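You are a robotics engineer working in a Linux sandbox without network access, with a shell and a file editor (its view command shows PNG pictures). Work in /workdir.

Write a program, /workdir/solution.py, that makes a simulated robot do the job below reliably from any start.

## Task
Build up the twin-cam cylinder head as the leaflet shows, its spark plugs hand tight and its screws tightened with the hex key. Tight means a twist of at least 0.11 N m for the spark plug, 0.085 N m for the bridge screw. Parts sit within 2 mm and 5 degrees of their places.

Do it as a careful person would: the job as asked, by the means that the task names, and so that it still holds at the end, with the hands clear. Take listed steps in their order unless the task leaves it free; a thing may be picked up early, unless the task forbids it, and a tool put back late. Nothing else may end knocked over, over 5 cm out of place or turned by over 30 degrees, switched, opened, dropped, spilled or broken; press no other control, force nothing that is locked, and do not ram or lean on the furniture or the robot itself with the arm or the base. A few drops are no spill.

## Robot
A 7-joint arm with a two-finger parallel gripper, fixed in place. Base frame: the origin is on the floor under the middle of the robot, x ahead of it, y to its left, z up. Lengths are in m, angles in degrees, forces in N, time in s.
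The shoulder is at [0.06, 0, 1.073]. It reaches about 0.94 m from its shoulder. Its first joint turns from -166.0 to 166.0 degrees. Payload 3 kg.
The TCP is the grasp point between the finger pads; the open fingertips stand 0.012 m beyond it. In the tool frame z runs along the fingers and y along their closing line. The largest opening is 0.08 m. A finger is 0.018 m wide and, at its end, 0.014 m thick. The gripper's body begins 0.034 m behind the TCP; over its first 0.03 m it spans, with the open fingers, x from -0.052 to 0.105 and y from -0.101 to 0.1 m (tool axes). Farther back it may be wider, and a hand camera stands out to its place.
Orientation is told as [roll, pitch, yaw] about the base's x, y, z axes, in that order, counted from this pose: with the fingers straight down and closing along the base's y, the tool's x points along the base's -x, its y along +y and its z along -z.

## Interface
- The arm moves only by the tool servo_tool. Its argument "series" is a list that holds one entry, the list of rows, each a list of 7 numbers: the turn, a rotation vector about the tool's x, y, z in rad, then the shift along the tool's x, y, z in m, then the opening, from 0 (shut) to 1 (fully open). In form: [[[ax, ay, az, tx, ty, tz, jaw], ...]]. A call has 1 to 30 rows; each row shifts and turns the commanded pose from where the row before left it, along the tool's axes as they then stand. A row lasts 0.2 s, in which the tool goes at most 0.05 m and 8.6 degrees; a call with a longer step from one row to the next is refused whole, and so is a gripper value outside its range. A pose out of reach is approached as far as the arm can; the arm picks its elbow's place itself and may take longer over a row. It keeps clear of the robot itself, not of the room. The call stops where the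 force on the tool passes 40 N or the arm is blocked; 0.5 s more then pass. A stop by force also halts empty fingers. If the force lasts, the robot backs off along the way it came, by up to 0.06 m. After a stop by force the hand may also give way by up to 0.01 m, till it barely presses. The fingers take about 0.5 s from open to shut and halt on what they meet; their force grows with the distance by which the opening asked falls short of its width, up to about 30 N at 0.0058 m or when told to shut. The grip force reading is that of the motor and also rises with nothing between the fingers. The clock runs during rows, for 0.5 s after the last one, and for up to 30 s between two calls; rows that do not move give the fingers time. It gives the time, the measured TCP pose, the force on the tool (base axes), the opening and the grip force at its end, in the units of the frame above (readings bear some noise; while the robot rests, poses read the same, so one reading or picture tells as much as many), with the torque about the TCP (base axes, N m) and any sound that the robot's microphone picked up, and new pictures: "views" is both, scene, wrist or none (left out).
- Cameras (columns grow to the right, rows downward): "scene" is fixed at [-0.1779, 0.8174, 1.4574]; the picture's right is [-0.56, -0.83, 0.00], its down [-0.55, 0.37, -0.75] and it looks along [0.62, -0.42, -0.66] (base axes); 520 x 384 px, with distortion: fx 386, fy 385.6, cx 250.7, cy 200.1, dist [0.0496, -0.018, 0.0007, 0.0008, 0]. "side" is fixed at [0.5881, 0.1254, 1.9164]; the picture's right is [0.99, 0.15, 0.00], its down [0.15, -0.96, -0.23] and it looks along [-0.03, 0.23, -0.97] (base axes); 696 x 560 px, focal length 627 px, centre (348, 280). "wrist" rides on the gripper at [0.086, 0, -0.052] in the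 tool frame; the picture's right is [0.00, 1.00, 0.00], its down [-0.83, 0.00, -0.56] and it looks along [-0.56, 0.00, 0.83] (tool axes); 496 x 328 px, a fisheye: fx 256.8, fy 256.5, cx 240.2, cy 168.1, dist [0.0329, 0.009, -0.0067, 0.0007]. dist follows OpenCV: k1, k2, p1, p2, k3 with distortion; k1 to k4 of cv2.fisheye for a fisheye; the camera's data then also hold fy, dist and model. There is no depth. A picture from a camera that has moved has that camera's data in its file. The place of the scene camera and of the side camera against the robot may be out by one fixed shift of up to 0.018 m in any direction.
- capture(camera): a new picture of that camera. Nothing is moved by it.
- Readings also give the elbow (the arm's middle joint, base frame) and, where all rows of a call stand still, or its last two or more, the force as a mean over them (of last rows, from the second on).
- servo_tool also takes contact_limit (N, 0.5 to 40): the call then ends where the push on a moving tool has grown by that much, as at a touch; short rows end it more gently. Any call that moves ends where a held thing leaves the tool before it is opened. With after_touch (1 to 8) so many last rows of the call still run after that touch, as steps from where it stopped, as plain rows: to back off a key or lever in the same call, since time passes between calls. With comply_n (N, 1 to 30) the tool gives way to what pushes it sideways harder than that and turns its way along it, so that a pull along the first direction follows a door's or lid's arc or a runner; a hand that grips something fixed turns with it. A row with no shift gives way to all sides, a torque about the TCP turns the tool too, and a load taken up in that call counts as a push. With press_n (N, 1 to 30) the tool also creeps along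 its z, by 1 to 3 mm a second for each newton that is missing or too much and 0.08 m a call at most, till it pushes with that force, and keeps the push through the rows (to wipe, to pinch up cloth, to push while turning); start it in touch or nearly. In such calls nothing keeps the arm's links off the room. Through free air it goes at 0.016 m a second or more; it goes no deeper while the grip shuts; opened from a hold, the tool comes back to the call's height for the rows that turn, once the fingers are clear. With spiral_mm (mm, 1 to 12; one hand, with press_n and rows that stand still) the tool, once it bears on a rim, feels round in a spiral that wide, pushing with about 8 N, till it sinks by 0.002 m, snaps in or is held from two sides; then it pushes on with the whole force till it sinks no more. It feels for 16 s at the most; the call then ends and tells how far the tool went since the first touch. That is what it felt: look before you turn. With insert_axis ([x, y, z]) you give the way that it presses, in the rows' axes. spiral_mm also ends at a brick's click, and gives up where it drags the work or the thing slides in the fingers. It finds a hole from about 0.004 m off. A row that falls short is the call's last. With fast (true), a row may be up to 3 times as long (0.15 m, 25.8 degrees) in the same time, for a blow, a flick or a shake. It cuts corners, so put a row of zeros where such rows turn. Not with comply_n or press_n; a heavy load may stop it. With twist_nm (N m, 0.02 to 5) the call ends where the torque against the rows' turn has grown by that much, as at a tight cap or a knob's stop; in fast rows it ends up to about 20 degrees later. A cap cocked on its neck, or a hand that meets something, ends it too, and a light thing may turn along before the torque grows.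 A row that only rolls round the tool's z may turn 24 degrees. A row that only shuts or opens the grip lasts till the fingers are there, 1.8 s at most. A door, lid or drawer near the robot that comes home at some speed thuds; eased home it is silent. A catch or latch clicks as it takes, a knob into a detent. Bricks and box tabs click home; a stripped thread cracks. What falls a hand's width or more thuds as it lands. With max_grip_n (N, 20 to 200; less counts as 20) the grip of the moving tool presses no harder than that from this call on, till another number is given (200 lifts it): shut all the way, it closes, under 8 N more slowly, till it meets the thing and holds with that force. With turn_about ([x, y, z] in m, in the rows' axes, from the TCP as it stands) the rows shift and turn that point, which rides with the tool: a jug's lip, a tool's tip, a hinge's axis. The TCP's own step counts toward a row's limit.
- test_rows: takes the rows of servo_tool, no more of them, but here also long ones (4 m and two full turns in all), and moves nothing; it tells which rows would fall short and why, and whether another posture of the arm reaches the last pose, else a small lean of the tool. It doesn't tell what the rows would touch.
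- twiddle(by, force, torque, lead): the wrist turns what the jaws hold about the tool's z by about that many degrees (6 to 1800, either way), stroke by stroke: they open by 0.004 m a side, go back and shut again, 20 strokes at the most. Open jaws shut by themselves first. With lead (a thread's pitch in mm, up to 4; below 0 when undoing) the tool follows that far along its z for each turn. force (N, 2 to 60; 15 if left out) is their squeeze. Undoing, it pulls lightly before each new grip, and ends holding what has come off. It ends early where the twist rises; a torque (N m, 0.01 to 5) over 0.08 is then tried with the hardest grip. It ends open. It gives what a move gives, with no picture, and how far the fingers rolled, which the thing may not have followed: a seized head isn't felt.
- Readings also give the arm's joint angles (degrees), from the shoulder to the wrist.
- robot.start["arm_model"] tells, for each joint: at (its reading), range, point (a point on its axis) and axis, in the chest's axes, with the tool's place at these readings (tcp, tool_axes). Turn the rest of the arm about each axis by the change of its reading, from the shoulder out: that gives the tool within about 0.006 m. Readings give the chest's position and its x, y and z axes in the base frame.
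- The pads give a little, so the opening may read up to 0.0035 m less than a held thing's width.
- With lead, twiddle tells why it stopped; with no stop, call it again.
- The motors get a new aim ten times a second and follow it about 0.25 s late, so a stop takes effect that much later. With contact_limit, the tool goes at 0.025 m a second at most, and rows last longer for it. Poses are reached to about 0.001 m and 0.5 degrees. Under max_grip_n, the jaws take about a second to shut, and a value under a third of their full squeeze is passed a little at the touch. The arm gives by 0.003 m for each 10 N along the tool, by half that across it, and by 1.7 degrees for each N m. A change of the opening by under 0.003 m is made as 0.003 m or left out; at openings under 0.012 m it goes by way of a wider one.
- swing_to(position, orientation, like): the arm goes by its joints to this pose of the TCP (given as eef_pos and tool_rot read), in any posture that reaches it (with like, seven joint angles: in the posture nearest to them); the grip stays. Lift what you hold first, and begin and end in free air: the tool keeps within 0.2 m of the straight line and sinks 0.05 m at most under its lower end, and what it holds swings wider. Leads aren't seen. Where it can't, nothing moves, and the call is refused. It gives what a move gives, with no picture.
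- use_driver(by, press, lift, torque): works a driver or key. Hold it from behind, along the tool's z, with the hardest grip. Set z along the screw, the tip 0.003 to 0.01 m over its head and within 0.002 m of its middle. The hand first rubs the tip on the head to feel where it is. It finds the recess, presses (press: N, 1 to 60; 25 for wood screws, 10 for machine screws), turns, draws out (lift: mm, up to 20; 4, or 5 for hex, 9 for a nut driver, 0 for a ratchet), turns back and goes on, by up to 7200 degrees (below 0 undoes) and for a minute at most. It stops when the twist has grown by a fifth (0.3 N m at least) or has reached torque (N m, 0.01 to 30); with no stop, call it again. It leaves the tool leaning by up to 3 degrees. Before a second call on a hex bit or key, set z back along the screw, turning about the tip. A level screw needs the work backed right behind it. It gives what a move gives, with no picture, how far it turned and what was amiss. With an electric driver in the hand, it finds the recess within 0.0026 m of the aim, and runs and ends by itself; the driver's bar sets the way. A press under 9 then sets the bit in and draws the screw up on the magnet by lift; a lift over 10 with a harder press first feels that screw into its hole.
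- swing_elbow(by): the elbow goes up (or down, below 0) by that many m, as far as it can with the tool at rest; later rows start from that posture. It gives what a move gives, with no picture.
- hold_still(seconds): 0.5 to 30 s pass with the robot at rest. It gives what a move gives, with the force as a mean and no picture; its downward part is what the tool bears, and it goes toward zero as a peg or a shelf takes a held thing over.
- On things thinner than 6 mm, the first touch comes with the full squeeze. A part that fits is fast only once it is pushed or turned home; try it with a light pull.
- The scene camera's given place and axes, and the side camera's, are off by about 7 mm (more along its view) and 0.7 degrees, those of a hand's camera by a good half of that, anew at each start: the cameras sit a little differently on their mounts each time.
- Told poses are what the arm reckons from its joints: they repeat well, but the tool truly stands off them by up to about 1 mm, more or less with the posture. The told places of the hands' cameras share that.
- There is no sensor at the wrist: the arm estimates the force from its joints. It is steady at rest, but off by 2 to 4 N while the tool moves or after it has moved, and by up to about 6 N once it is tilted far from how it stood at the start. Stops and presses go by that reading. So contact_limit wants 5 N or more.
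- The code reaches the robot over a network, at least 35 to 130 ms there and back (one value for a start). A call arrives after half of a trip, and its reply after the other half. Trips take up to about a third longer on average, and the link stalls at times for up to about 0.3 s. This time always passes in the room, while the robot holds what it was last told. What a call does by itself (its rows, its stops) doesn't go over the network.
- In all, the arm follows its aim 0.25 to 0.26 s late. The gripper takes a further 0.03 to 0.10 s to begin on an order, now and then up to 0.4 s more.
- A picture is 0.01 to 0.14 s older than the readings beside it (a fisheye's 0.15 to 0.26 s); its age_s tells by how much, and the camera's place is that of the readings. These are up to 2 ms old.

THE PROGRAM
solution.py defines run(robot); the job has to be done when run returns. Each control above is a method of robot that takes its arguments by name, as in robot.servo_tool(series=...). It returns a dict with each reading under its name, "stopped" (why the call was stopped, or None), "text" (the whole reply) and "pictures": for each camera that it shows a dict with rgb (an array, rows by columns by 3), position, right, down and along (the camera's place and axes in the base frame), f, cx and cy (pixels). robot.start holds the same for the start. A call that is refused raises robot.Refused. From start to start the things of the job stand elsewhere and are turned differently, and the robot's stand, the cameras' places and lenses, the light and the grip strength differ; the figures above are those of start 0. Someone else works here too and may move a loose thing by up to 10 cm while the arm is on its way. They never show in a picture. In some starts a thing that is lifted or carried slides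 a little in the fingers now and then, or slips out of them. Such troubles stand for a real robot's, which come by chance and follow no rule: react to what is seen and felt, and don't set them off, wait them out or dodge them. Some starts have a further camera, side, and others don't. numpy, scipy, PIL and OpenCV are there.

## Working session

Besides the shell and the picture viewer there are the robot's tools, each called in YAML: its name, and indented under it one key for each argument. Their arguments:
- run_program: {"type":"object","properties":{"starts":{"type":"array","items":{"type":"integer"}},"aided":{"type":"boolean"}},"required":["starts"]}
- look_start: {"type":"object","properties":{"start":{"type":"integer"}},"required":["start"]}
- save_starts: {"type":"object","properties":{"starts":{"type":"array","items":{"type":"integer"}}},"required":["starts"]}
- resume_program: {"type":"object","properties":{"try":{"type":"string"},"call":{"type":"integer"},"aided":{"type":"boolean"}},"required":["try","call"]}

Start 0 reads:
t: 0.0
eef_pos: [0.4608, 0.0255, 1.1122]
tool_rot: [0.0, 0.0, 0.0]
wrist_force: [0.0, 0.0, 0.0]
torque: [0.0, 0.0, 0.0]
opening: 0.0801
gripper_force: 0.1
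joint angles: [2.6, -27.5, 0.9, 140.2, 0.5, 67.2, 3.3]
elbow: [-0.013, -0.0021, 1.3908]
chest position: [0.0, 0.0001, 1.073]
chest axes: [[1.0, 0.0, 0.0], [0.0, 1.0, 0.0], [0.0, 0.0, 1.0]]
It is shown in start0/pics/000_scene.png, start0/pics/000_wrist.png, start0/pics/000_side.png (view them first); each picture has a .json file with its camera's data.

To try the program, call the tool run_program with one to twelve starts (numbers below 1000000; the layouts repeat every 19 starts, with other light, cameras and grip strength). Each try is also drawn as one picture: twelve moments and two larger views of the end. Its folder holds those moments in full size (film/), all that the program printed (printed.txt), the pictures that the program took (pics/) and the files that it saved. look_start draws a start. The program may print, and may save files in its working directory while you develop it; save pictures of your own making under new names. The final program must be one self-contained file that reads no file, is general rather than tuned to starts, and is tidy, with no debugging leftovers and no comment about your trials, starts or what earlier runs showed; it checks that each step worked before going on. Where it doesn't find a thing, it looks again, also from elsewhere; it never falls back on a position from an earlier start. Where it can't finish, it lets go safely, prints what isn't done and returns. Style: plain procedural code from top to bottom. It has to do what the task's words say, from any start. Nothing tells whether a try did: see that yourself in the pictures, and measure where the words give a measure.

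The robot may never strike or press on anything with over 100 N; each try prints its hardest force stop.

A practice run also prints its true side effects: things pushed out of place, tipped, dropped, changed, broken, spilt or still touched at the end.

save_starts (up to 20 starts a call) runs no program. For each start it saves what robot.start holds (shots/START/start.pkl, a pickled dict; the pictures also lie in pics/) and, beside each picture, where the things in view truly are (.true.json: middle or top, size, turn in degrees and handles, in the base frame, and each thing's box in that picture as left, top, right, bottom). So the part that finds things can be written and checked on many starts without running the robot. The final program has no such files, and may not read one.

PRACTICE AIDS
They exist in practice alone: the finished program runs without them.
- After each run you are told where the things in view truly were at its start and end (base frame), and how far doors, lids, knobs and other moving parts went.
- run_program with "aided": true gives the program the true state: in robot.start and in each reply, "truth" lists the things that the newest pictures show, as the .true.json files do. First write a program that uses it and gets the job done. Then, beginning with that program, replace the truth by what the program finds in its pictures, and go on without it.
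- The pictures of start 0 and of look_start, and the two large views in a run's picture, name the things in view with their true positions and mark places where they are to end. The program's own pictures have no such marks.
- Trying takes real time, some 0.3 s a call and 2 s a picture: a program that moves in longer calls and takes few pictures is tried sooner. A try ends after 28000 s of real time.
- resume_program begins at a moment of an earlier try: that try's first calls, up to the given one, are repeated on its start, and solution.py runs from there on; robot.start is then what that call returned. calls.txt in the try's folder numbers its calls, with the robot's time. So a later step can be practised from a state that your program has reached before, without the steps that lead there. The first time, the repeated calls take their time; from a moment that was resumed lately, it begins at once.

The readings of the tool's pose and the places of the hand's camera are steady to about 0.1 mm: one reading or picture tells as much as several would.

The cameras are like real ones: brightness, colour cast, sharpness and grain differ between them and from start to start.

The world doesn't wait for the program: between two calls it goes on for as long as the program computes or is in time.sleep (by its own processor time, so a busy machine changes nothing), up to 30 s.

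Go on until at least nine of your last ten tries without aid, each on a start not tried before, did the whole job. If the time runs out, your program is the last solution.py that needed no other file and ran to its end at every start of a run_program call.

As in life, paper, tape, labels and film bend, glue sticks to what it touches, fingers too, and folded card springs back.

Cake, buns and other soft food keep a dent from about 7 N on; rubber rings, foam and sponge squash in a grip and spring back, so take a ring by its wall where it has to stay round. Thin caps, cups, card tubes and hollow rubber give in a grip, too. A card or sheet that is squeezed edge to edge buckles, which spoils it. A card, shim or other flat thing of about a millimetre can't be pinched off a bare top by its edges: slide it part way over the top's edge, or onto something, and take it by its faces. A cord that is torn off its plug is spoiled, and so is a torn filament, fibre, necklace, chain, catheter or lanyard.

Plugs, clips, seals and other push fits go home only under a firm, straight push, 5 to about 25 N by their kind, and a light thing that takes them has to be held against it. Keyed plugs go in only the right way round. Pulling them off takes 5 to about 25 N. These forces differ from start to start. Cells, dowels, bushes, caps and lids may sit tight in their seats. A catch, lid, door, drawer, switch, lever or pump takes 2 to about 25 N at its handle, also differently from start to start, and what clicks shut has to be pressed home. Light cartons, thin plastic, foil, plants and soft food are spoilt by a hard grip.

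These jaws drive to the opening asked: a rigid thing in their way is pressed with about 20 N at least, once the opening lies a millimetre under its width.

```bash
cd /workdir && ls -laR . | head -50 && cat start0/pics/*.json
```

```text
.:
total 16
drwxr-xr-x  4 agent agent 4096 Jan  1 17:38 .
drwxr-xr-x 22 root  root  4096 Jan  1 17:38 ..
drwxr-xr-x  2 agent agent 4096 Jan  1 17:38 pics
drwxr-xr-x  3 agent agent 4096 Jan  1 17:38 start0

./pics:
total 8
drwxr-xr-x 2 agent agent 4096 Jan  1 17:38 .
drwxr-xr-x 4 agent agent 4096 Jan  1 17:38 ..

./start0:
total 12
drwxr-xr-x 3 agent agent 4096 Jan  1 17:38 .
drwxr-xr-x 4 agent agent 4096 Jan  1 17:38 ..
drwxr-xr-x 2 agent agent 4096 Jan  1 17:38 pics

./start0/pics:
total 1108
drwxr-xr-x 2 agent agent   4096 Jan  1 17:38 .
drwxr-xr-x 3 agent agent   4096 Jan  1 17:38 ..
-rw-r--r-- 1 agent agent    277 Jan  1  1970 000_scene.json
-rw-r--r-- 1 agent agent 332119 Jan  1  1970 000_scene.png
-rw-r--r-- 1 agent agent    197 Jan  1  1970 000_side.json
-rw-r--r-- 1 agent agent 553018 Jan  1  1970 000_side.png
-rw-r--r-- 1 agent agent    271 Jan  1  1970 000_wrist.json
-rw-r--r-- 1 agent agent 220216 Jan  1  1970 000_wrist.png
{"position": [-0.1779, 0.8174, 1.4574], "right": [-0.5589, -0.8293, 0.0], "down": [-0.5479, 0.3692, -0.7507], "along": [0.6225, -0.4195, -0.6607], "f": 386.0, "cx": 250.7, "cy": 200.1, "fy": 385.6, "dist": [0.0496, -0.018, 0.0007, 0.0008, 0], "model": "radial", "age_s": 0.091}{"position": [0.5881, 0.1254, 1.9164], "right": [0.9887, 0.1496, 0.0], "down": [0.1456, -0.9624, -0.2292], "along": [-0.0343, 0.2266, -0.9734], "f": 626.6, "cx": 348.0, "cy": 280.0, "age_s": 0.063}{"position": [0.3746, 0.026, 1.1636], "right": [0.0012, 1.0, -0.0006], "down": [0.8268, -0.0008, 0.5625], "along": [0.5625, -0.0012, -0.8268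], "f": 256.8, "cx": 240.2, "cy": 168.1, "fy": 256.5, "dist": [0.0329, 0.009, -0.0067, 0.0007], "model": "fisheye", "age_s": 0.177}
```

View /workdir/start0/pics/000_scene.png

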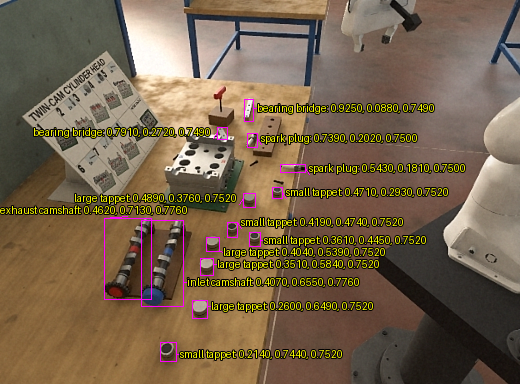

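View /workdir/start0/pics/000_wrist.png

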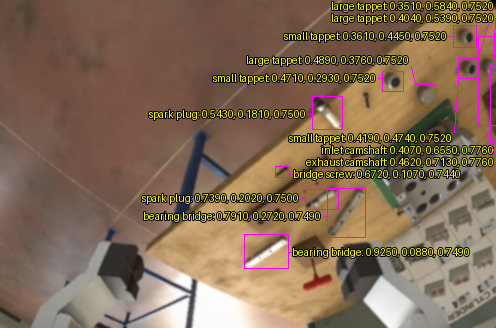

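View /workdir/start0/pics/000_side.png

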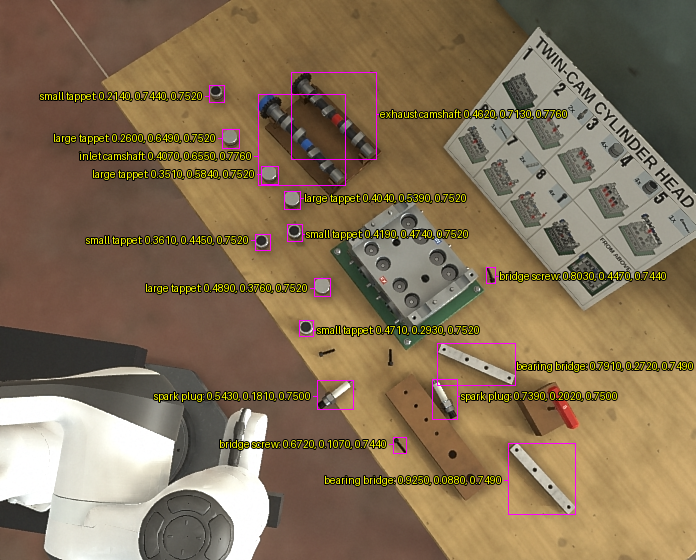

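save_starts:
  starts: [0,1,2,3,4,5,6,7,8,9,10,11,12,13,14,15,16,17,18]

```text
shots/0: start.pkl, pics/000_scene.true.json, pics/000_wrist.true.json, pics/000_side.true.json
shots/1: start.pkl, pics/000_scene.true.json, pics/000_wrist.true.json, pics/000_side.true.json
shots/2: start.pkl, pics/000_scene.true.json, pics/000_wrist.true.json, pics/000_side.true.json
shots/3: start.pkl, pics/000_scene.true.json, pics/000_wrist.true.json, pics/000_side.true.json
shots/4: start.pkl, pics/000_scene.true.json, pics/000_wrist.true.json, pics/000_side.true.json
shots/5: start.pkl, pics/000_scene.true.json, pics/000_wrist.true.json, pics/000_side.true.json
shots/6: start.pkl, pics/000_scene.true.json, pics/000_wrist.true.json, pics/000_side.true.json
shots/7: start.pkl, pics/000_scene.true.json, pics/000_wrist.true.json, pics/000_side.true.json
shots/8: start.pkl, pics/000_scene.true.json, pics/000_wrist.true.json, pics/000_side.true.json
shots/9: start.pkl, pics/000_scene.true.json, pics/000_wrist.true.json, pics/000_side.true.json
shots/10: start.pkl, pics/000_scene.true.json, pics/000_wrist.true.json, pics/000_side.true.json
shots/11: start.pkl, pics/000_scene.true.json, pics/000_wrist.true.json, pics/000_side.true.json
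shots/12: start.pkl, pics/000_scene.true.json, pics/000_wrist.true.json, pics/000_side.true.json
shots/13: start.pkl, pics/000_scene.true.json, pics/000_wrist.true.json, pics/000_side.true.json
shots/14: start.pkl, pics/000_scene.true.json, pics/000_wrist.true.json, pics/000_side.true.json
shots/15: start.pkl, pics/000_scene.true.json, pics/000_wrist.true.json, pics/000_side.true.json
shots/16: start.pkl, pics/000_scene.true.json, pics/000_wrist.true.json, pics/000_side.true.json
shots/17: start.pkl, pics/000_scene.true.json, pics/000_wrist.true.json, pics/000_side.true.json
shots/18: start.pkl, pics/000_scene.true.json, pics/000_wrist.true.json, pics/000_side.true.json
```

```bash
cd /workdir && nproc && free -g && python3 -c "
import sys, numpy, scipy, cv2, PIL
print(sys.version, numpy.__version__, scipy.__version__, cv2.__version__, PIL.__version__)"; pip list 2>/dev/null | head -50
```

```text
2
               total        used        free      shared  buff/cache   available
Mem:               3           0           3           0           0           3
Swap:              0           0           0
3.13.15 (main, Aug  5 2026, 12:25:43) [GCC 15.3.0] 2.3.5 1.16.1 4.12.0 12.3.0
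```

```bash
cd /workdir && ls -R shots/0 && python3 -c "
import pickle
s=pickle.load(open('shots/0/start.pkl','rb'))
for k,v in s.items():
    if k=='pictures':
        for c,p in v.items():
            print(c,{a:(b if a!='rgb' else b.shape) for a,b in p.items()})
    else: print(k,v)
"; cat shots/0/pics/000_side.true.json
```

```text
shots/0:
pics
start.pkl

shots/0/pics:
000_scene.json
000_scene.png
000_scene.true.json
000_side.json
000_side.png
000_side.true.json
000_wrist.json
000_wrist.png
000_wrist.true.json
stopped None
text t: 0.0
eef_pos: [0.4608, 0.0255, 1.1122]
tool_rot: [0.0, 0.0, 0.0]
wrist_force: [0.0, 0.0, 0.0]
torque: [0.0, 0.0, 0.0]
opening: 0.0801
gripper_force: 0.1
joint angles: [2.6, -27.5, 0.9, 140.2, 0.5, 67.2, 3.3]
elbow: [-0.013, -0.0021, 1.3908]
chest position: [0.0, 0.0001, 1.073]
chest axes: [[1.0, 0.0, 0.0], [0.0, 1.0, 0.0], [0.0, 0.0, 1.0]]
t 0.0
eef_pos [0.4608, 0.0255, 1.1122]
tool_rot [0.0, 0.0, 0.0]
wrist_force [0.0, 0.0, 0.0]
torque [0.0, 0.0, 0.0]
opening 0.0801
gripper_force 0.1
joint angles [2.6, -27.5, 0.9, 140.2, 0.5, 67.2, 3.3]
elbow [-0.013, -0.0021, 1.3908]
chest position [0.0, 0.0001, 1.073]
chest axes [[1.0, 0.0, 0.0], [0.0, 1.0, 0.0], [0.0, 0.0, 1.0]]
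scene {'position': array([-0.1779,  0.8174,  1.4574]), 'right': array([-0.5589, -0.8293,  0.    ]), 'down': array([-0.5479,  0.3692, -0.7507]), 'along': array([ 0.6225, -0.4195, -0.6607]), 'f': 386.0, 'cx': 250.7, 'cy': 200.1, 'fy': 385.6, 'dist': array([ 0.0496, -0.018 ,  0.0007,  0.0008,  0.    ]), 'model': 'radial', 'age_s': 0.091, 'rgb': (384, 520, 3)}
wrist {'position': array([0.3746, 0.026 , 1.1636]), 'right': array([ 1.2e-03,  1.0e+00, -6.0e-04]), 'down': array([ 8.268e-01, -8.000e-04,  5.625e-01]), 'along': array([ 0.5625, -0.0012, -0.8268]), 'f': 256.8, 'cx': 240.2, 'cy': 168.1, 'fy': 256.5, 'dist': array([ 0.0329,  0.009 , -0.0067,  0.0007]), 'model': 'fisheye', 'age_s': 0.177, 'rgb': (328, 496, 3)}
side {'position': array([0.5881, 0.1254, 1.9164]), 'right': array([0.9887, 0.1496, 0.    ]), 'down': array([ 0.1456, -0.9624, -0.2292]), 'along': array([-0.0343,  0.2266, -0.9734]), 'f': 626.6, 'cx': 348.0, 'cy': 280.0, 'age_s': 0.063, 'rgb': (560, 696, 3)}
arm_model {'at': [2.61, -27.49, 0.92, 140.2, 0.45, 67.25, 3.28], 'range': [[-164.0, 164.0], [-99.0, 99.0], [-164.0, 164.0], [6.0, 174.0], [-164.0, 164.0], [-33.0, 179.0], [-209.0, 119.0]], 'point': [[0.06, 0.0, 0.0], [0.06, 0.0, 0.0], [-0.0857, -0.0066, 0.2803], [-0.0127, -0.002, 0.3184], [0.3728, 0.0205, 0.2462], [0.3728, 0.0205, 0.2462], [0.4607, 0.0255, 0.1392]], 'axis': [[0.0, 0.0, 1.0], [-0.0455, 0.999, 0.0], [-0.4611, -0.021, 0.8871], [-0.0597, 0.9982, -0.0074], [0.9209, 0.0522, -0.3862], [-0.0566, 0.9984, -0.0001], [0.0006, -0.0001, -1.0]], 'slides': [False, False, False, False, False, False, False], 'tcp': [0.4607, 0.0255, 0.0392], 'tool_axes': [[-1.0, 0.0006, -0.0006], [0.0006, 1.0, -0.0001], [0.0006, -0.0001, -1.0]]}
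{"time_s": 0.0, "things": [{"name": "large tappet", "centre": [0.404, 0.539, 0.752], "size": [0.03, 0.03, 0.024], "yaw": -155.0, "tilt": 0, "foot_top_z": [0.74, 0.764], "box": [284, 191, 300, 209]}, {"name": "large tappet", "centre": [0.351, 0.584, 0.752], "size": [0.03, 0.03, 0.024], "yaw": -72.0, "tilt": 0, "foot_top_z": [0.74, 0.764], "box": [261, 166, 278, 184]}, {"name": "large tappet", "centre": [0.489, 0.376, 0.752], "size": [0.03, 0.03, 0.024], "yaw": 19.0, "tilt": 0, "foot_top_z": [0.74, 0.764], "box": [314, 278, 330, 296]}, {"name": "large tappet", "centre": [0.26, 0.649, 0.752], "size": [0.03, 0.03, 0.024], "yaw": 178.0, "tilt": 0, "foot_top_z": [0.74, 0.764], "box": [222, 129, 239, 148]}, {"name": "small tappet", "centre": [0.361, 0.445, 0.752], "size": [0.026, 0.026, 0.024], "yaw": -87.0, "tilt": 0, "foot_top_z": [0.74, 0.764], "box": [255, 234, 270, 250]}, {"name": "small tappet", "centre": [0.471, 0.293, 0.752], "size": [0.026, 0.026, 0.024], "yaw": -98.0, "tilt": 0, "foot_top_z": [0.74, 0.764], "box": [299, 320, 313, 336]}, {"name": "small tappet", "centre": [0.419, 0.474, 0.752], "size": [0.026, 0.026, 0.024], "yaw": 132.0, "tilt": 0, "foot_top_z": [0.74, 0.764], "box": [287, 224, 302, 241]}, {"name": "small tappet", "centre": [0.214, 0.744, 0.752], "size": [0.026, 0.026, 0.024], "yaw": -170.0, "tilt": 0, "foot_top_z": [0.74, 0.764], "box": [209, 85, 224, 102]}, {"name": "inlet camshaft", "centre": [0.407, 0.655, 0.776], "size": [0.227, 0.051, 0.051], "yaw": -40.0, "tilt": 0, "foot_top_z": [0.75, 0.801], "box": [258, 94, 345, 185]}, {"name": "exhaust camshaft", "centre": [0.462, 0.713, 0.776], "size": [0.216, 0.051, 0.051], "yaw": -40.0, "tilt": 0, "foot_top_z": [0.75, 0.801], "box": [291, 72, 376, 159]}, {"name": "bearing bridge", "centre": [0.791, 0.272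, 0.749], "size": [0.018, 0.144, 0.018], "yaw": 74.0, "tilt": 0, "foot_top_z": [0.74, 0.758], "box": [437, 343, 515, 385]}, {"name": "bearing bridge", "centre": [0.925, 0.088, 0.749], "size": [0.018, 0.144, 0.018], "yaw": -130.0, "tilt": 0, "foot_top_z": [0.74, 0.758], "box": [508, 443, 575, 514]}, {"name": "spark plug", "centre": [0.543, 0.181, 0.75], "size": [0.024, 0.02, 0.076], "yaw": 136.0, "tilt": 90, "foot_top_z": [0.74, 0.76], "box": [317, 380, 353, 409]}, {"name": "spark plug", "centre": [0.739, 0.202, 0.75], "size": [0.024, 0.02, 0.076], "yaw": -145.0, "tilt": 90, "foot_top_z": [0.74, 0.76], "box": [432, 379, 457, 419]}, {"name": "bridge screw", "centre": [0.803, 0.447, 0.744], "size": [0.01, 0.01, 0.031], "yaw": 114.0, "tilt": 84, "foot_top_z": [0.737, 0.75], "box": [486, 267, 495, 283]}, {"name": "bridge screw", "centre": [0.672, 0.107, 0.744], "size": [0.01, 0.01, 0.031], "yaw": 27.0, "tilt": 84, "foot_top_z": [0.736, 0.751], "box": [393, 437, 406, 453]}]}
```

look_start:
  start: 1

```text
t: 0.0
eef_pos: [0.4517, 0.1042, 1.042]
tool_rot: [0.0, 0.0, 0.0]
wrist_force: [0.0, 0.0, 0.0]
torque: [0.0, 0.0, 0.0]
opening: 0.08
gripper_force: 0.0
joint angles: [13.1, -22.9, 1.7, 147.0, 0.8, 55.9, 14.3]
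elbow: [0.0138, -0.008, 1.3961]
chest position: [0.0, 0.0001, 1.073]
chest axes: [[1.0, 0.0, 0.0], [0.0, 1.0, 0.0], [0.0, 0.0, 1.0]]
pictures: runs/002_start1/pics/000_scene.png, runs/002_start1/pics/000_wrist.png, runs/002_start1/pics/000_side.png
```

```bash
cd /workdir && python3 -c "
import pickle,json,glob
for i in range(19):
    s=pickle.load(open(f'shots/{i}/start.pkl','rb'))
    print(i,s['eef_pos'],s['tool_rot'],s['chest position'],{c:(p['rgb'].shape,round(p['f']),list(p['position'])) for c,p in s['pictures'].items()})
" | sed 's/np.float64//g'
python3 -c "
from PIL import Image
ims=[Image.open(f'/workdir/shots/{i}/pics/000_side.png') for i in range(1,7)]
W=max(i.size[0] for i in ims);H=max(i.size[1] for i in ims)
o=Image.new('RGB',(W*3,H*2))
for k,i in enumerate(ims): o.paste(i,((k%3)*W,(k//3)*H))
o.save('/tmp/m.png')
"
```

```text
0 [0.4608, 0.0255, 1.1122] [0.0, 0.0, 0.0] [0.0, 0.0001, 1.073] {'scene': ((384, 520, 3), 386, [(-0.1779), (0.8174), (1.4574)]), 'wrist': ((328, 496, 3), 257, [(0.3746), (0.026), (1.1636)]), 'side': ((560, 696, 3), 627, [(0.5881), (0.1254), (1.9164)])}
1 [0.4517, 0.1042, 1.042] [0.0, 0.0, 0.0] [0.0, 0.0001, 1.073] {'scene': ((384, 520, 3), 436, [(-0.2589), (0.5422), (1.4772)]), 'wrist': ((328, 496, 3), 257, [(0.3656), (0.1038), (1.0938)]), 'side': ((560, 696, 3), 549, [(0.355), (0.2911), (1.8422)])}
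2 [0.4153, 0.2504, 1.0649] [0.0, 0.0, 0.0] [0.0, 0.0, 1.073] {'scene': ((384, 520, 3), 369, [(0.3463), (-0.8836), (1.546)]), 'wrist': ((328, 496, 3), 257, [(0.3291), (0.2501), (1.1167)]), 'side': ((560, 696, 3), 528, [(0.431), (-0.1482), (1.9035)])}
3 [0.3561, -0.1689, 1.0449] [0.1, 0.0, 0.0] [-0.0, -0.0, 1.0729] {'scene': ((384, 520, 3), 422, [(0.0752), (0.4638), (1.626)]), 'wrist': ((328, 496, 3), 257, [(0.2696), (-0.169), (1.0968)]), 'side': ((560, 696, 3), 598, [(0.441), (-0.2552), (1.8047)])}
4 [0.1847, 0.4621, 1.0401] [0.0, 0.0, 0.0] [0.0, 0.0001, 1.073] {'scene': ((384, 520, 3), 353, [(0.6182), (-0.4781), (1.703)]), 'wrist': ((328, 496, 3), 257, [(0.0981), (0.4617), (1.0916)]), 'side': ((560, 696, 3), 515, [(0.3633), (0.0352), (1.8931)])}
5 [0.3577, 0.4301, 1.0442] [0.0, 0.3, -0.2] [-0.0001, -0.0001, 1.073] {'scene': ((384, 520, 3), 381, [(-0.2571), (0.7555), (1.4901)]), 'wrist': ((328, 496, 3), 257, [(0.2715), (0.4299), (1.0963)]), 'side': ((560, 696, 3), 539, [(0.7182), (0.5153), (1.7575)])}
6 [0.1673, 0.3499, 1.0642] [0.0, 0.0, 0.0] [0.0, -0.0, 1.073] {'scene': ((384, 520, 3), 385, [(-0.3338), (0.8732), (1.4977)]), 'wrist': ((328, 496, 3), 257, [(0.0807), (0.3504), (1.116)]), 'side': ((560, 696, 3), 769, [(-0.0624), (0.2105), (2.2053)])}
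7 [0.3908, 0.2147, 1.0384] [0.1, 0.0, -0.2] [0.0, -0.0001, 1.0729] {'scene': ((384, 520, 3), 379, [(0.2273), (-0.5969), (1.4301)]), 'wrist': ((328, 496, 3), 257, [(0.3046), (0.2153), (1.0903)]), 'side': ((560, 696, 3), 542, [(0.2104), (-0.0081), (1.8635)])}
8 [0.14, 0.3538, 1.0846] [0.0, 0.0, 0.0] [-0.0001, -0.0001, 1.0731] {'scene': ((384, 520, 3), 414, [(0.4729), (-0.2077), (1.6295)]), 'wrist': ((328, 496, 3), 257, [(0.0534), (0.3536), (1.1363)]), 'side': ((560, 696, 3), 769, [(0.1503), (0.2348), (2.2103)])}
9 [0.368, 0.2295, 1.1242] [0.0, 0.0, 0.0] [-0.0001, -0.0, 1.073] {'scene': ((384, 520, 3), 525, [(0.0015), (-0.9104), (1.7864)]), 'wrist': ((328, 496, 3), 257, [(0.2817), (0.2291), (1.1758)]), 'side': ((560, 696, 3), 670, [(0.2691), (-0.2988), (2.2061)])}
10 [0.3583, -0.2148, 1.0345] [0.0, 0.0, 0.0] [-0.0, 0.0001, 1.0731] {'scene': ((384, 520, 3), 525, [(0.2607), (0.8665), (1.7104)]), 'wrist': ((328, 496, 3), 257, [(0.2712), (-0.2149), (1.0851)]), 'side': ((560, 696, 3), 569, [(0.4781), (-0.0543), (1.8755)])}
11 [0.5561, 0.0449, 1.1005] [0.0, 0.0, -0.1] [-0.0, -0.0, 1.0732] {'scene': ((384, 520, 3), 525, [(-0.4387), (0.4745), (1.8781)]), 'wrist': ((328, 496, 3), 257, [(0.4702), (0.0455), (1.152)]), 'side': ((560, 696, 3), 592, [(0.2833), (0.2396), (1.873)])}
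12 [0.2328, 0.373, 1.0651] [0.0, 0.0, 0.0] [-0.0, -0.0001, 1.0729] {'scene': ((384, 520, 3), 367, [(0.6173), (-0.2101), (1.6321)]), 'wrist': ((328, 496, 3), 257, [(0.1467), (0.3732), (1.1167)]), 'side': ((560, 696, 3), 769, [(0.4025), (0.0199), (2.1544)])}
13 [0.4021, 0.0833, 1.0966] [0.0, 0.0, -0.1] [0.0, -0.0, 1.073] {'scene': ((384, 520, 3), 525, [(-0.6585), (0.4872), (1.7542)]), 'wrist': ((328, 496, 3), 257, [(0.3153), (0.0836), (1.1482)]), 'side': ((560, 696, 3), 629, [(0.532), (0.5068), (1.8796)])}
14 [0.3916, 0.3462, 1.0567] [0.0, 0.0, 0.0] [-0.0, 0.0, 1.0731] {'scene': ((384, 520, 3), 525, [(-0.033), (1.2539), (1.7294)]), 'wrist': ((328, 496, 3), 257, [(0.3053), (0.3467), (1.1083)]), 'side': ((560, 696, 3), 587, [(0.1184), (0.1942), (1.8789)])}
15 [0.4029, -0.2029, 1.0344] [0.0, 0.0, 0.0] [0.0002, 0.0001, 1.073] {'scene': ((384, 520, 3), 430, [(0.1351), (0.3102), (1.7055)]), 'wrist': ((328, 496, 3), 257, [(0.3169), (-0.2024), (1.0858)]), 'side': ((560, 696, 3), 555, [(0.6657), (-0.1518), (1.8733)])}
16 [0.4817, -0.0555, 1.036] [0.0, 0.0, 0.1] [0.0001, -0.0001, 1.0728] {'scene': ((384, 520, 3), 507, [(-0.2963), (0.7684), (1.8178)]), 'wrist': ((328, 496, 3), 257, [(0.3957), (-0.0553), (1.0876)]), 'side': ((560, 696, 3), 601, [(0.4012), (0.2034), (1.8478)])}
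17 [-0.0828, 0.3874, 1.102] [0.1, 0.0, 0.1] [0.0, -0.0001, 1.0731] {'scene': ((384, 520, 3), 393, [(-0.303), (0.6071), (1.5797)]), 'wrist': ((328, 496, 3), 257, [(-0.1688), (0.387), (1.1534)]), 'side': ((560, 696, 3), 570, [(0.3372), (-0.0017), (1.8025)])}
18 [0.4395, 0.0053, 1.027] [0.0, 0.0, 0.0] [0.0001, 0.0001, 1.073] {'scene': ((384, 520, 3), 525, [(-0.238), (0.7177), (1.6216)]), 'wrist': ((328, 496, 3), 257, [(0.3536), (0.0059), (1.0785)]), 'side': ((560, 696, 3), 622, [(0.4001), (-0.0492), (1.9044)])}
```

View /tmp/m.png

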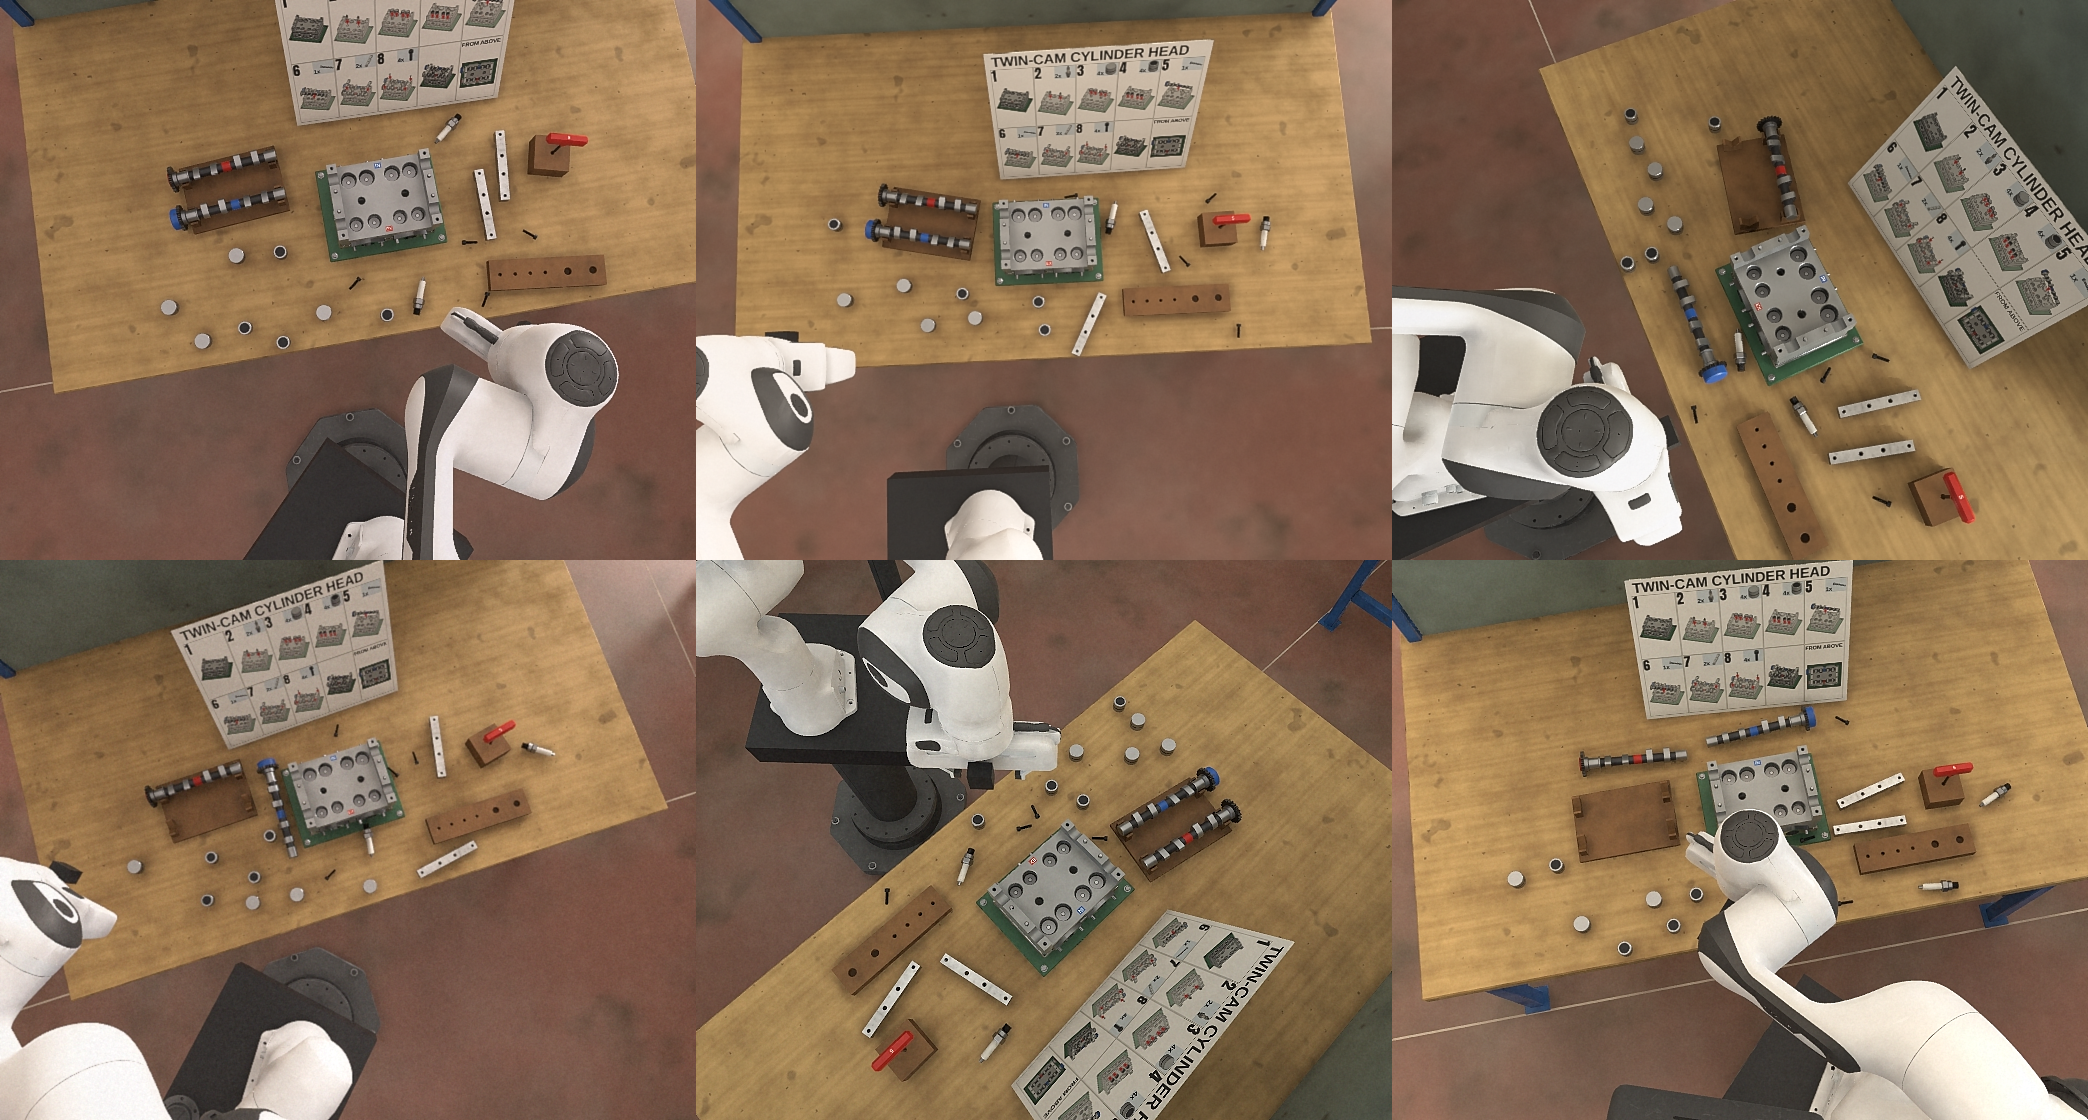

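```bash
cd /workdir && python3 -c "
from PIL import Image
for n,r in enumerate([range(7,13),range(13,19)]):
    ims=[Image.open(f'/workdir/shots/{i}/pics/000_side.png') for i in r]
    W=max(i.size[0] for i in ims);H=max(i.size[1] for i in ims)
    o=Image.new('RGB',(W*3,H*2))
    for k,i in enumerate(ims): o.paste(i,((k%3)*W,(k//3)*H))
    o.save(f'/tmp/m{n}.png')
"
```

```text
(no output)
```

View /tmp/m0.png

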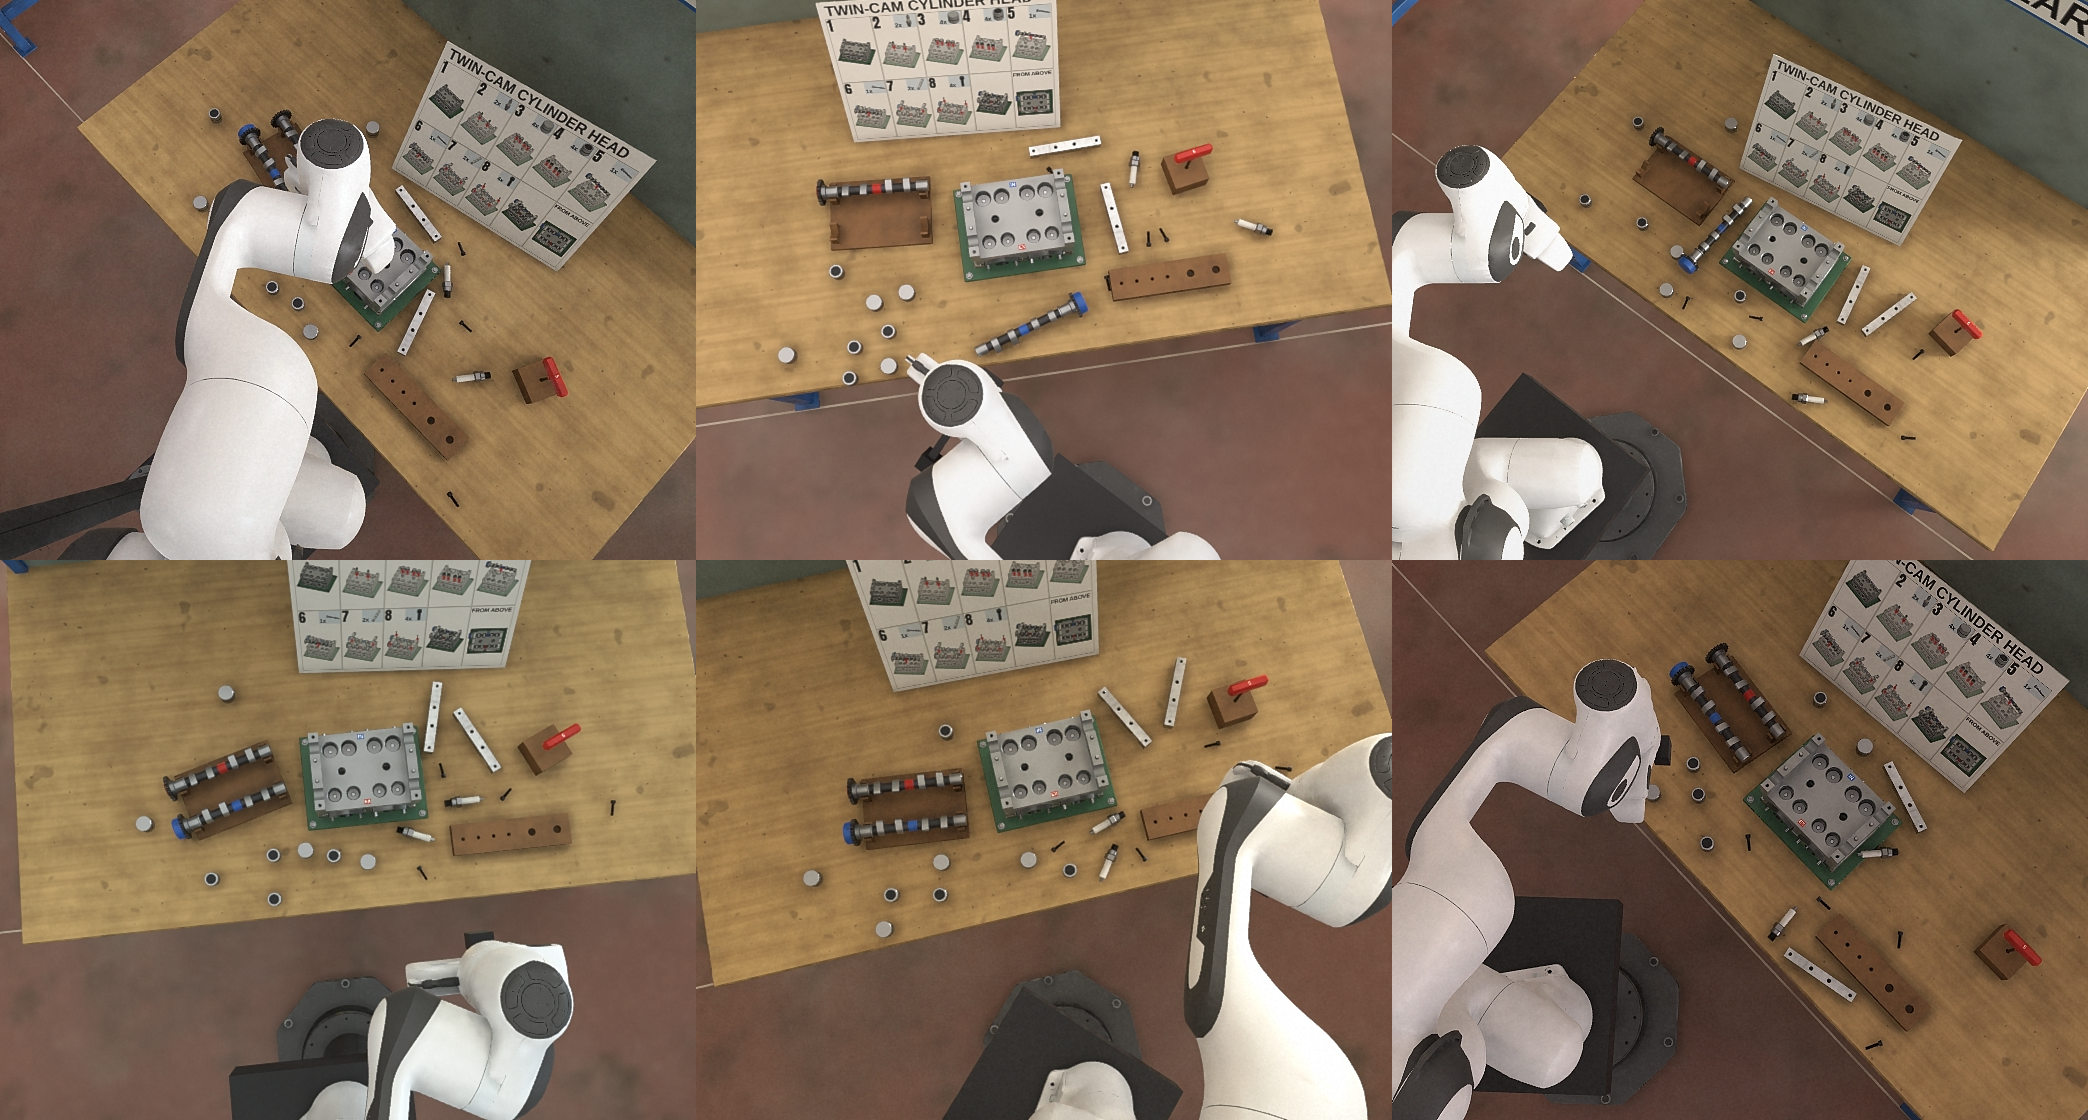

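View /tmp/m1.png

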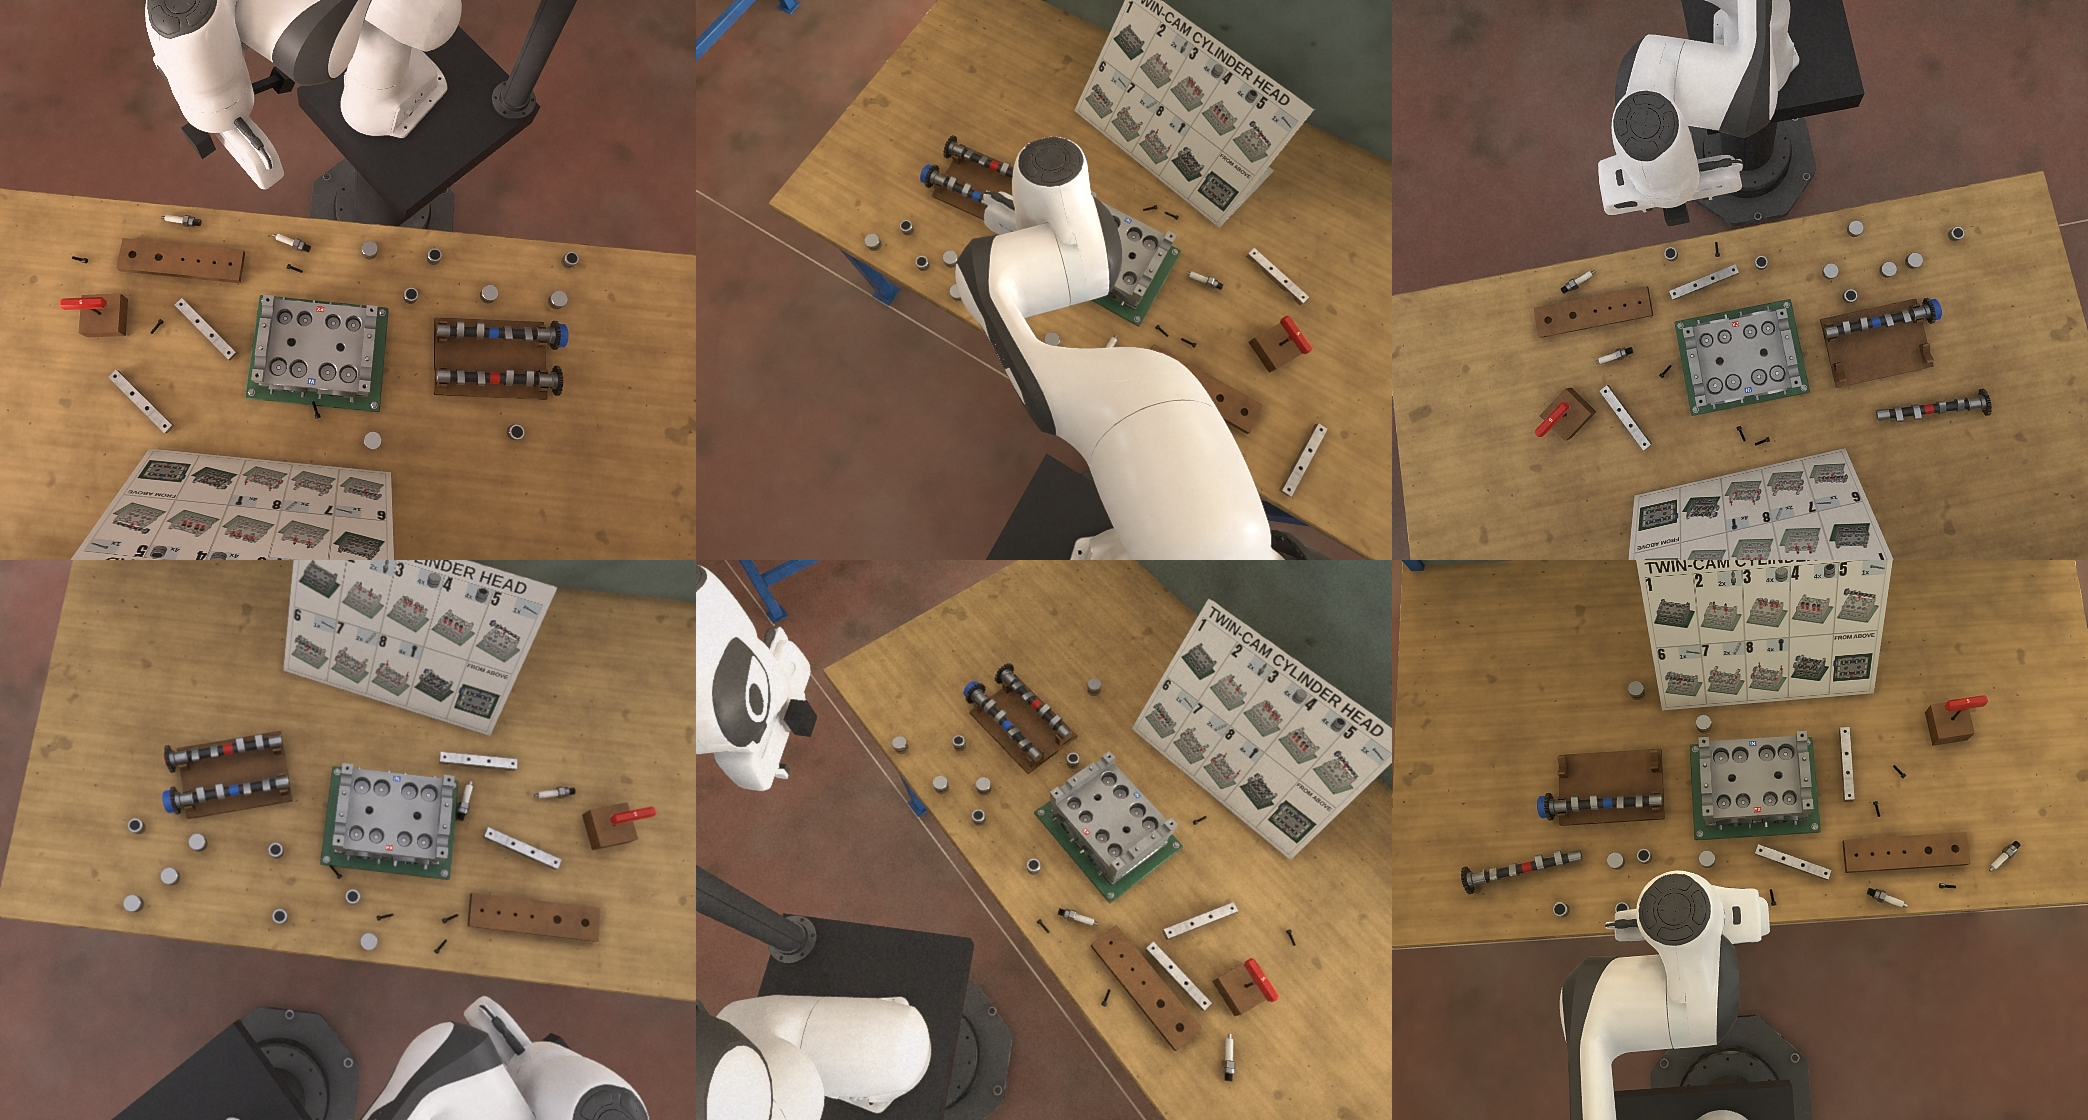

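```bash
cd /workdir && python3 -c "
import pickle,json,glob,math
names={}
for i in range(19):
    T={}
    for c in ['scene','wrist','side']:
        j=json.load(open(f'shots/{i}/pics/000_{c}.true.json'))
        for t in j['things']:
            T[(t['name'],tuple(t.get('centre',[])))]=t
    cnt={}
    for (n,c),t in T.items():
        cnt[n]=cnt.get(n,0)+1
        names.setdefault(n,[]).append((i,t))
    print(i,cnt)
for n,l in names.items():
    r=[math.hypot(t['centre'][0]-0.06,t['centre'][1]) for i,t in l]
    az=[math.degrees(math.atan2(t['centre'][1],t['centre'][0]-0.06)) for i,t in l]
    print(n,len(l),'r',round(min(r),2),round(max(r),2),'az',round(min(az)),round(max(az)),'z',sorted(set(t['centre'][2] for i,t in l)),set(tuple(t['size']) for i,t in l),set(t['tilt'] for i,t in l), set(k for i,t in l for k in t))
"
```

```text
0 {'large tappet': 4, 'small tappet': 4, 'inlet camshaft': 1, 'exhaust camshaft': 1, 'bearing bridge': 2, 'spark plug': 2, 'bridge screw': 2}
1 {'large tappet': 4, 'small tappet': 4, 'inlet camshaft': 1, 'exhaust camshaft': 1, 'bearing bridge': 2, 'spark plug': 2, 'bridge screw': 2}
2 {'large tappet': 4, 'small tappet': 4, 'inlet camshaft': 1, 'exhaust camshaft': 1, 'bearing bridge': 2, 'spark plug': 2, 'bridge screw': 2}
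3 {'large tappet': 4, 'small tappet': 4, 'inlet camshaft': 1, 'exhaust camshaft': 1, 'bearing bridge': 2, 'spark plug': 2, 'bridge screw': 2}
4 {'large tappet': 4, 'small tappet': 4, 'inlet camshaft': 1, 'exhaust camshaft': 1, 'bearing bridge': 2, 'spark plug': 2, 'bridge screw': 2}
5 {'large tappet': 4, 'small tappet': 4, 'inlet camshaft': 1, 'exhaust camshaft': 1, 'bearing bridge': 2, 'spark plug': 2, 'bridge screw': 2}
6 {'large tappet': 4, 'small tappet': 4, 'inlet camshaft': 1, 'exhaust camshaft': 1, 'bearing bridge': 2, 'spark plug': 2, 'bridge screw': 2}
7 {'large tappet': 4, 'small tappet': 4, 'inlet camshaft': 1, 'exhaust camshaft': 1, 'bearing bridge': 2, 'spark plug': 2, 'bridge screw': 2}
8 {'large tappet': 4, 'small tappet': 4, 'inlet camshaft': 1, 'exhaust camshaft': 1, 'bearing bridge': 2, 'spark plug': 2, 'bridge screw': 2}
9 {'large tappet': 4, 'small tappet': 4, 'inlet camshaft': 1, 'exhaust camshaft': 1, 'bearing bridge': 2, 'spark plug': 2, 'bridge screw': 2}
10 {'large tappet': 4, 'small tappet': 4, 'inlet camshaft': 1, 'exhaust camshaft': 1, 'bearing bridge': 2, 'spark plug': 2, 'bridge screw': 2}
11 {'large tappet': 4, 'small tappet': 4, 'inlet camshaft': 1, 'exhaust camshaft': 1, 'bearing bridge': 2, 'spark plug': 2, 'bridge screw': 2}
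12 {'large tappet': 4, 'small tappet': 4, 'inlet camshaft': 1, 'exhaust camshaft': 1, 'bearing bridge': 2, 'spark plug': 2, 'bridge screw': 2}
13 {'large tappet': 4, 'small tappet': 4, 'inlet camshaft': 1, 'exhaust camshaft': 1, 'bearing bridge': 2, 'spark plug': 2, 'bridge screw': 2}
14 {'large tappet': 4, 'small tappet': 4, 'inlet camshaft': 1, 'exhaust camshaft': 1, 'bearing bridge': 2, 'spark plug': 2, 'bridge screw': 2}
15 {'large tappet': 4, 'small tappet': 4, 'inlet camshaft': 1, 'exhaust camshaft': 1, 'bearing bridge': 2, 'spark plug': 2, 'bridge screw': 2}
16 {'large tappet': 4, 'small tappet': 4, 'inlet camshaft': 1, 'exhaust camshaft': 1, 'bearing bridge': 2, 'spark plug': 2, 'bridge screw': 2}
17 {'large tappet': 4, 'small tappet': 4, 'inlet camshaft': 1, 'exhaust camshaft': 1, 'bearing bridge': 2, 'spark plug': 2, 'bridge screw': 2}
18 {'large tappet': 4, 'small tappet': 4, 'inlet camshaft': 1, 'exhaust camshaft': 1, 'bearing bridge': 2, 'spark plug': 2, 'bridge screw': 2}
large tappet 76 r 0.27 0.87 az -16 101 z [0.752] {(0.03, 0.03, 0.024)} {0} {'foot_top_z', 'size', 'yaw', 'tilt', 'name', 'centre', 'box'}
small tappet 76 r 0.33 0.85 az -34 98 z [0.752] {(0.026, 0.026, 0.024)} {0} {'foot_top_z', 'size', 'yaw', 'tilt', 'name', 'centre', 'box'}
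inlet camshaft 19 r 0.43 0.78 az 5 82 z [0.759, 0.776] {(0.227, 0.051, 0.051)} {0, 81, 149, 24, 91} {'foot_top_z', 'size', 'yaw', 'tilt', 'name', 'centre', 'box'}
exhaust camshaft 19 r 0.6 0.86 az 9 78 z [0.758, 0.776] {(0.216, 0.051, 0.051)} {0, 10} {'foot_top_z', 'size', 'yaw', 'tilt', 'name', 'centre', 'box'}
bearing bridge 38 r 0.38 0.87 az -33 43 z [0.749] {(0.018, 0.144, 0.018)} {0} {'foot_top_z', 'size', 'yaw', 'tilt', 'name', 'centre', 'box'}
spark plug 38 r 0.34 0.87 az -49 45 z [0.75, 0.752] {(0.024, 0.02, 0.076)} {90, 99, 84} {'foot_top_z', 'size', 'yaw', 'tilt', 'name', 'centre', 'box'}
bridge screw 38 r 0.28 0.87 az -56 65 z [0.744, 0.748, 0.749, 0.752] {(0.01, 0.01, 0.031)} {106, 107, 84, 101} {'foot_top_z', 'size', 'yaw', 'tilt', 'name', 'centre', 'box'}
```

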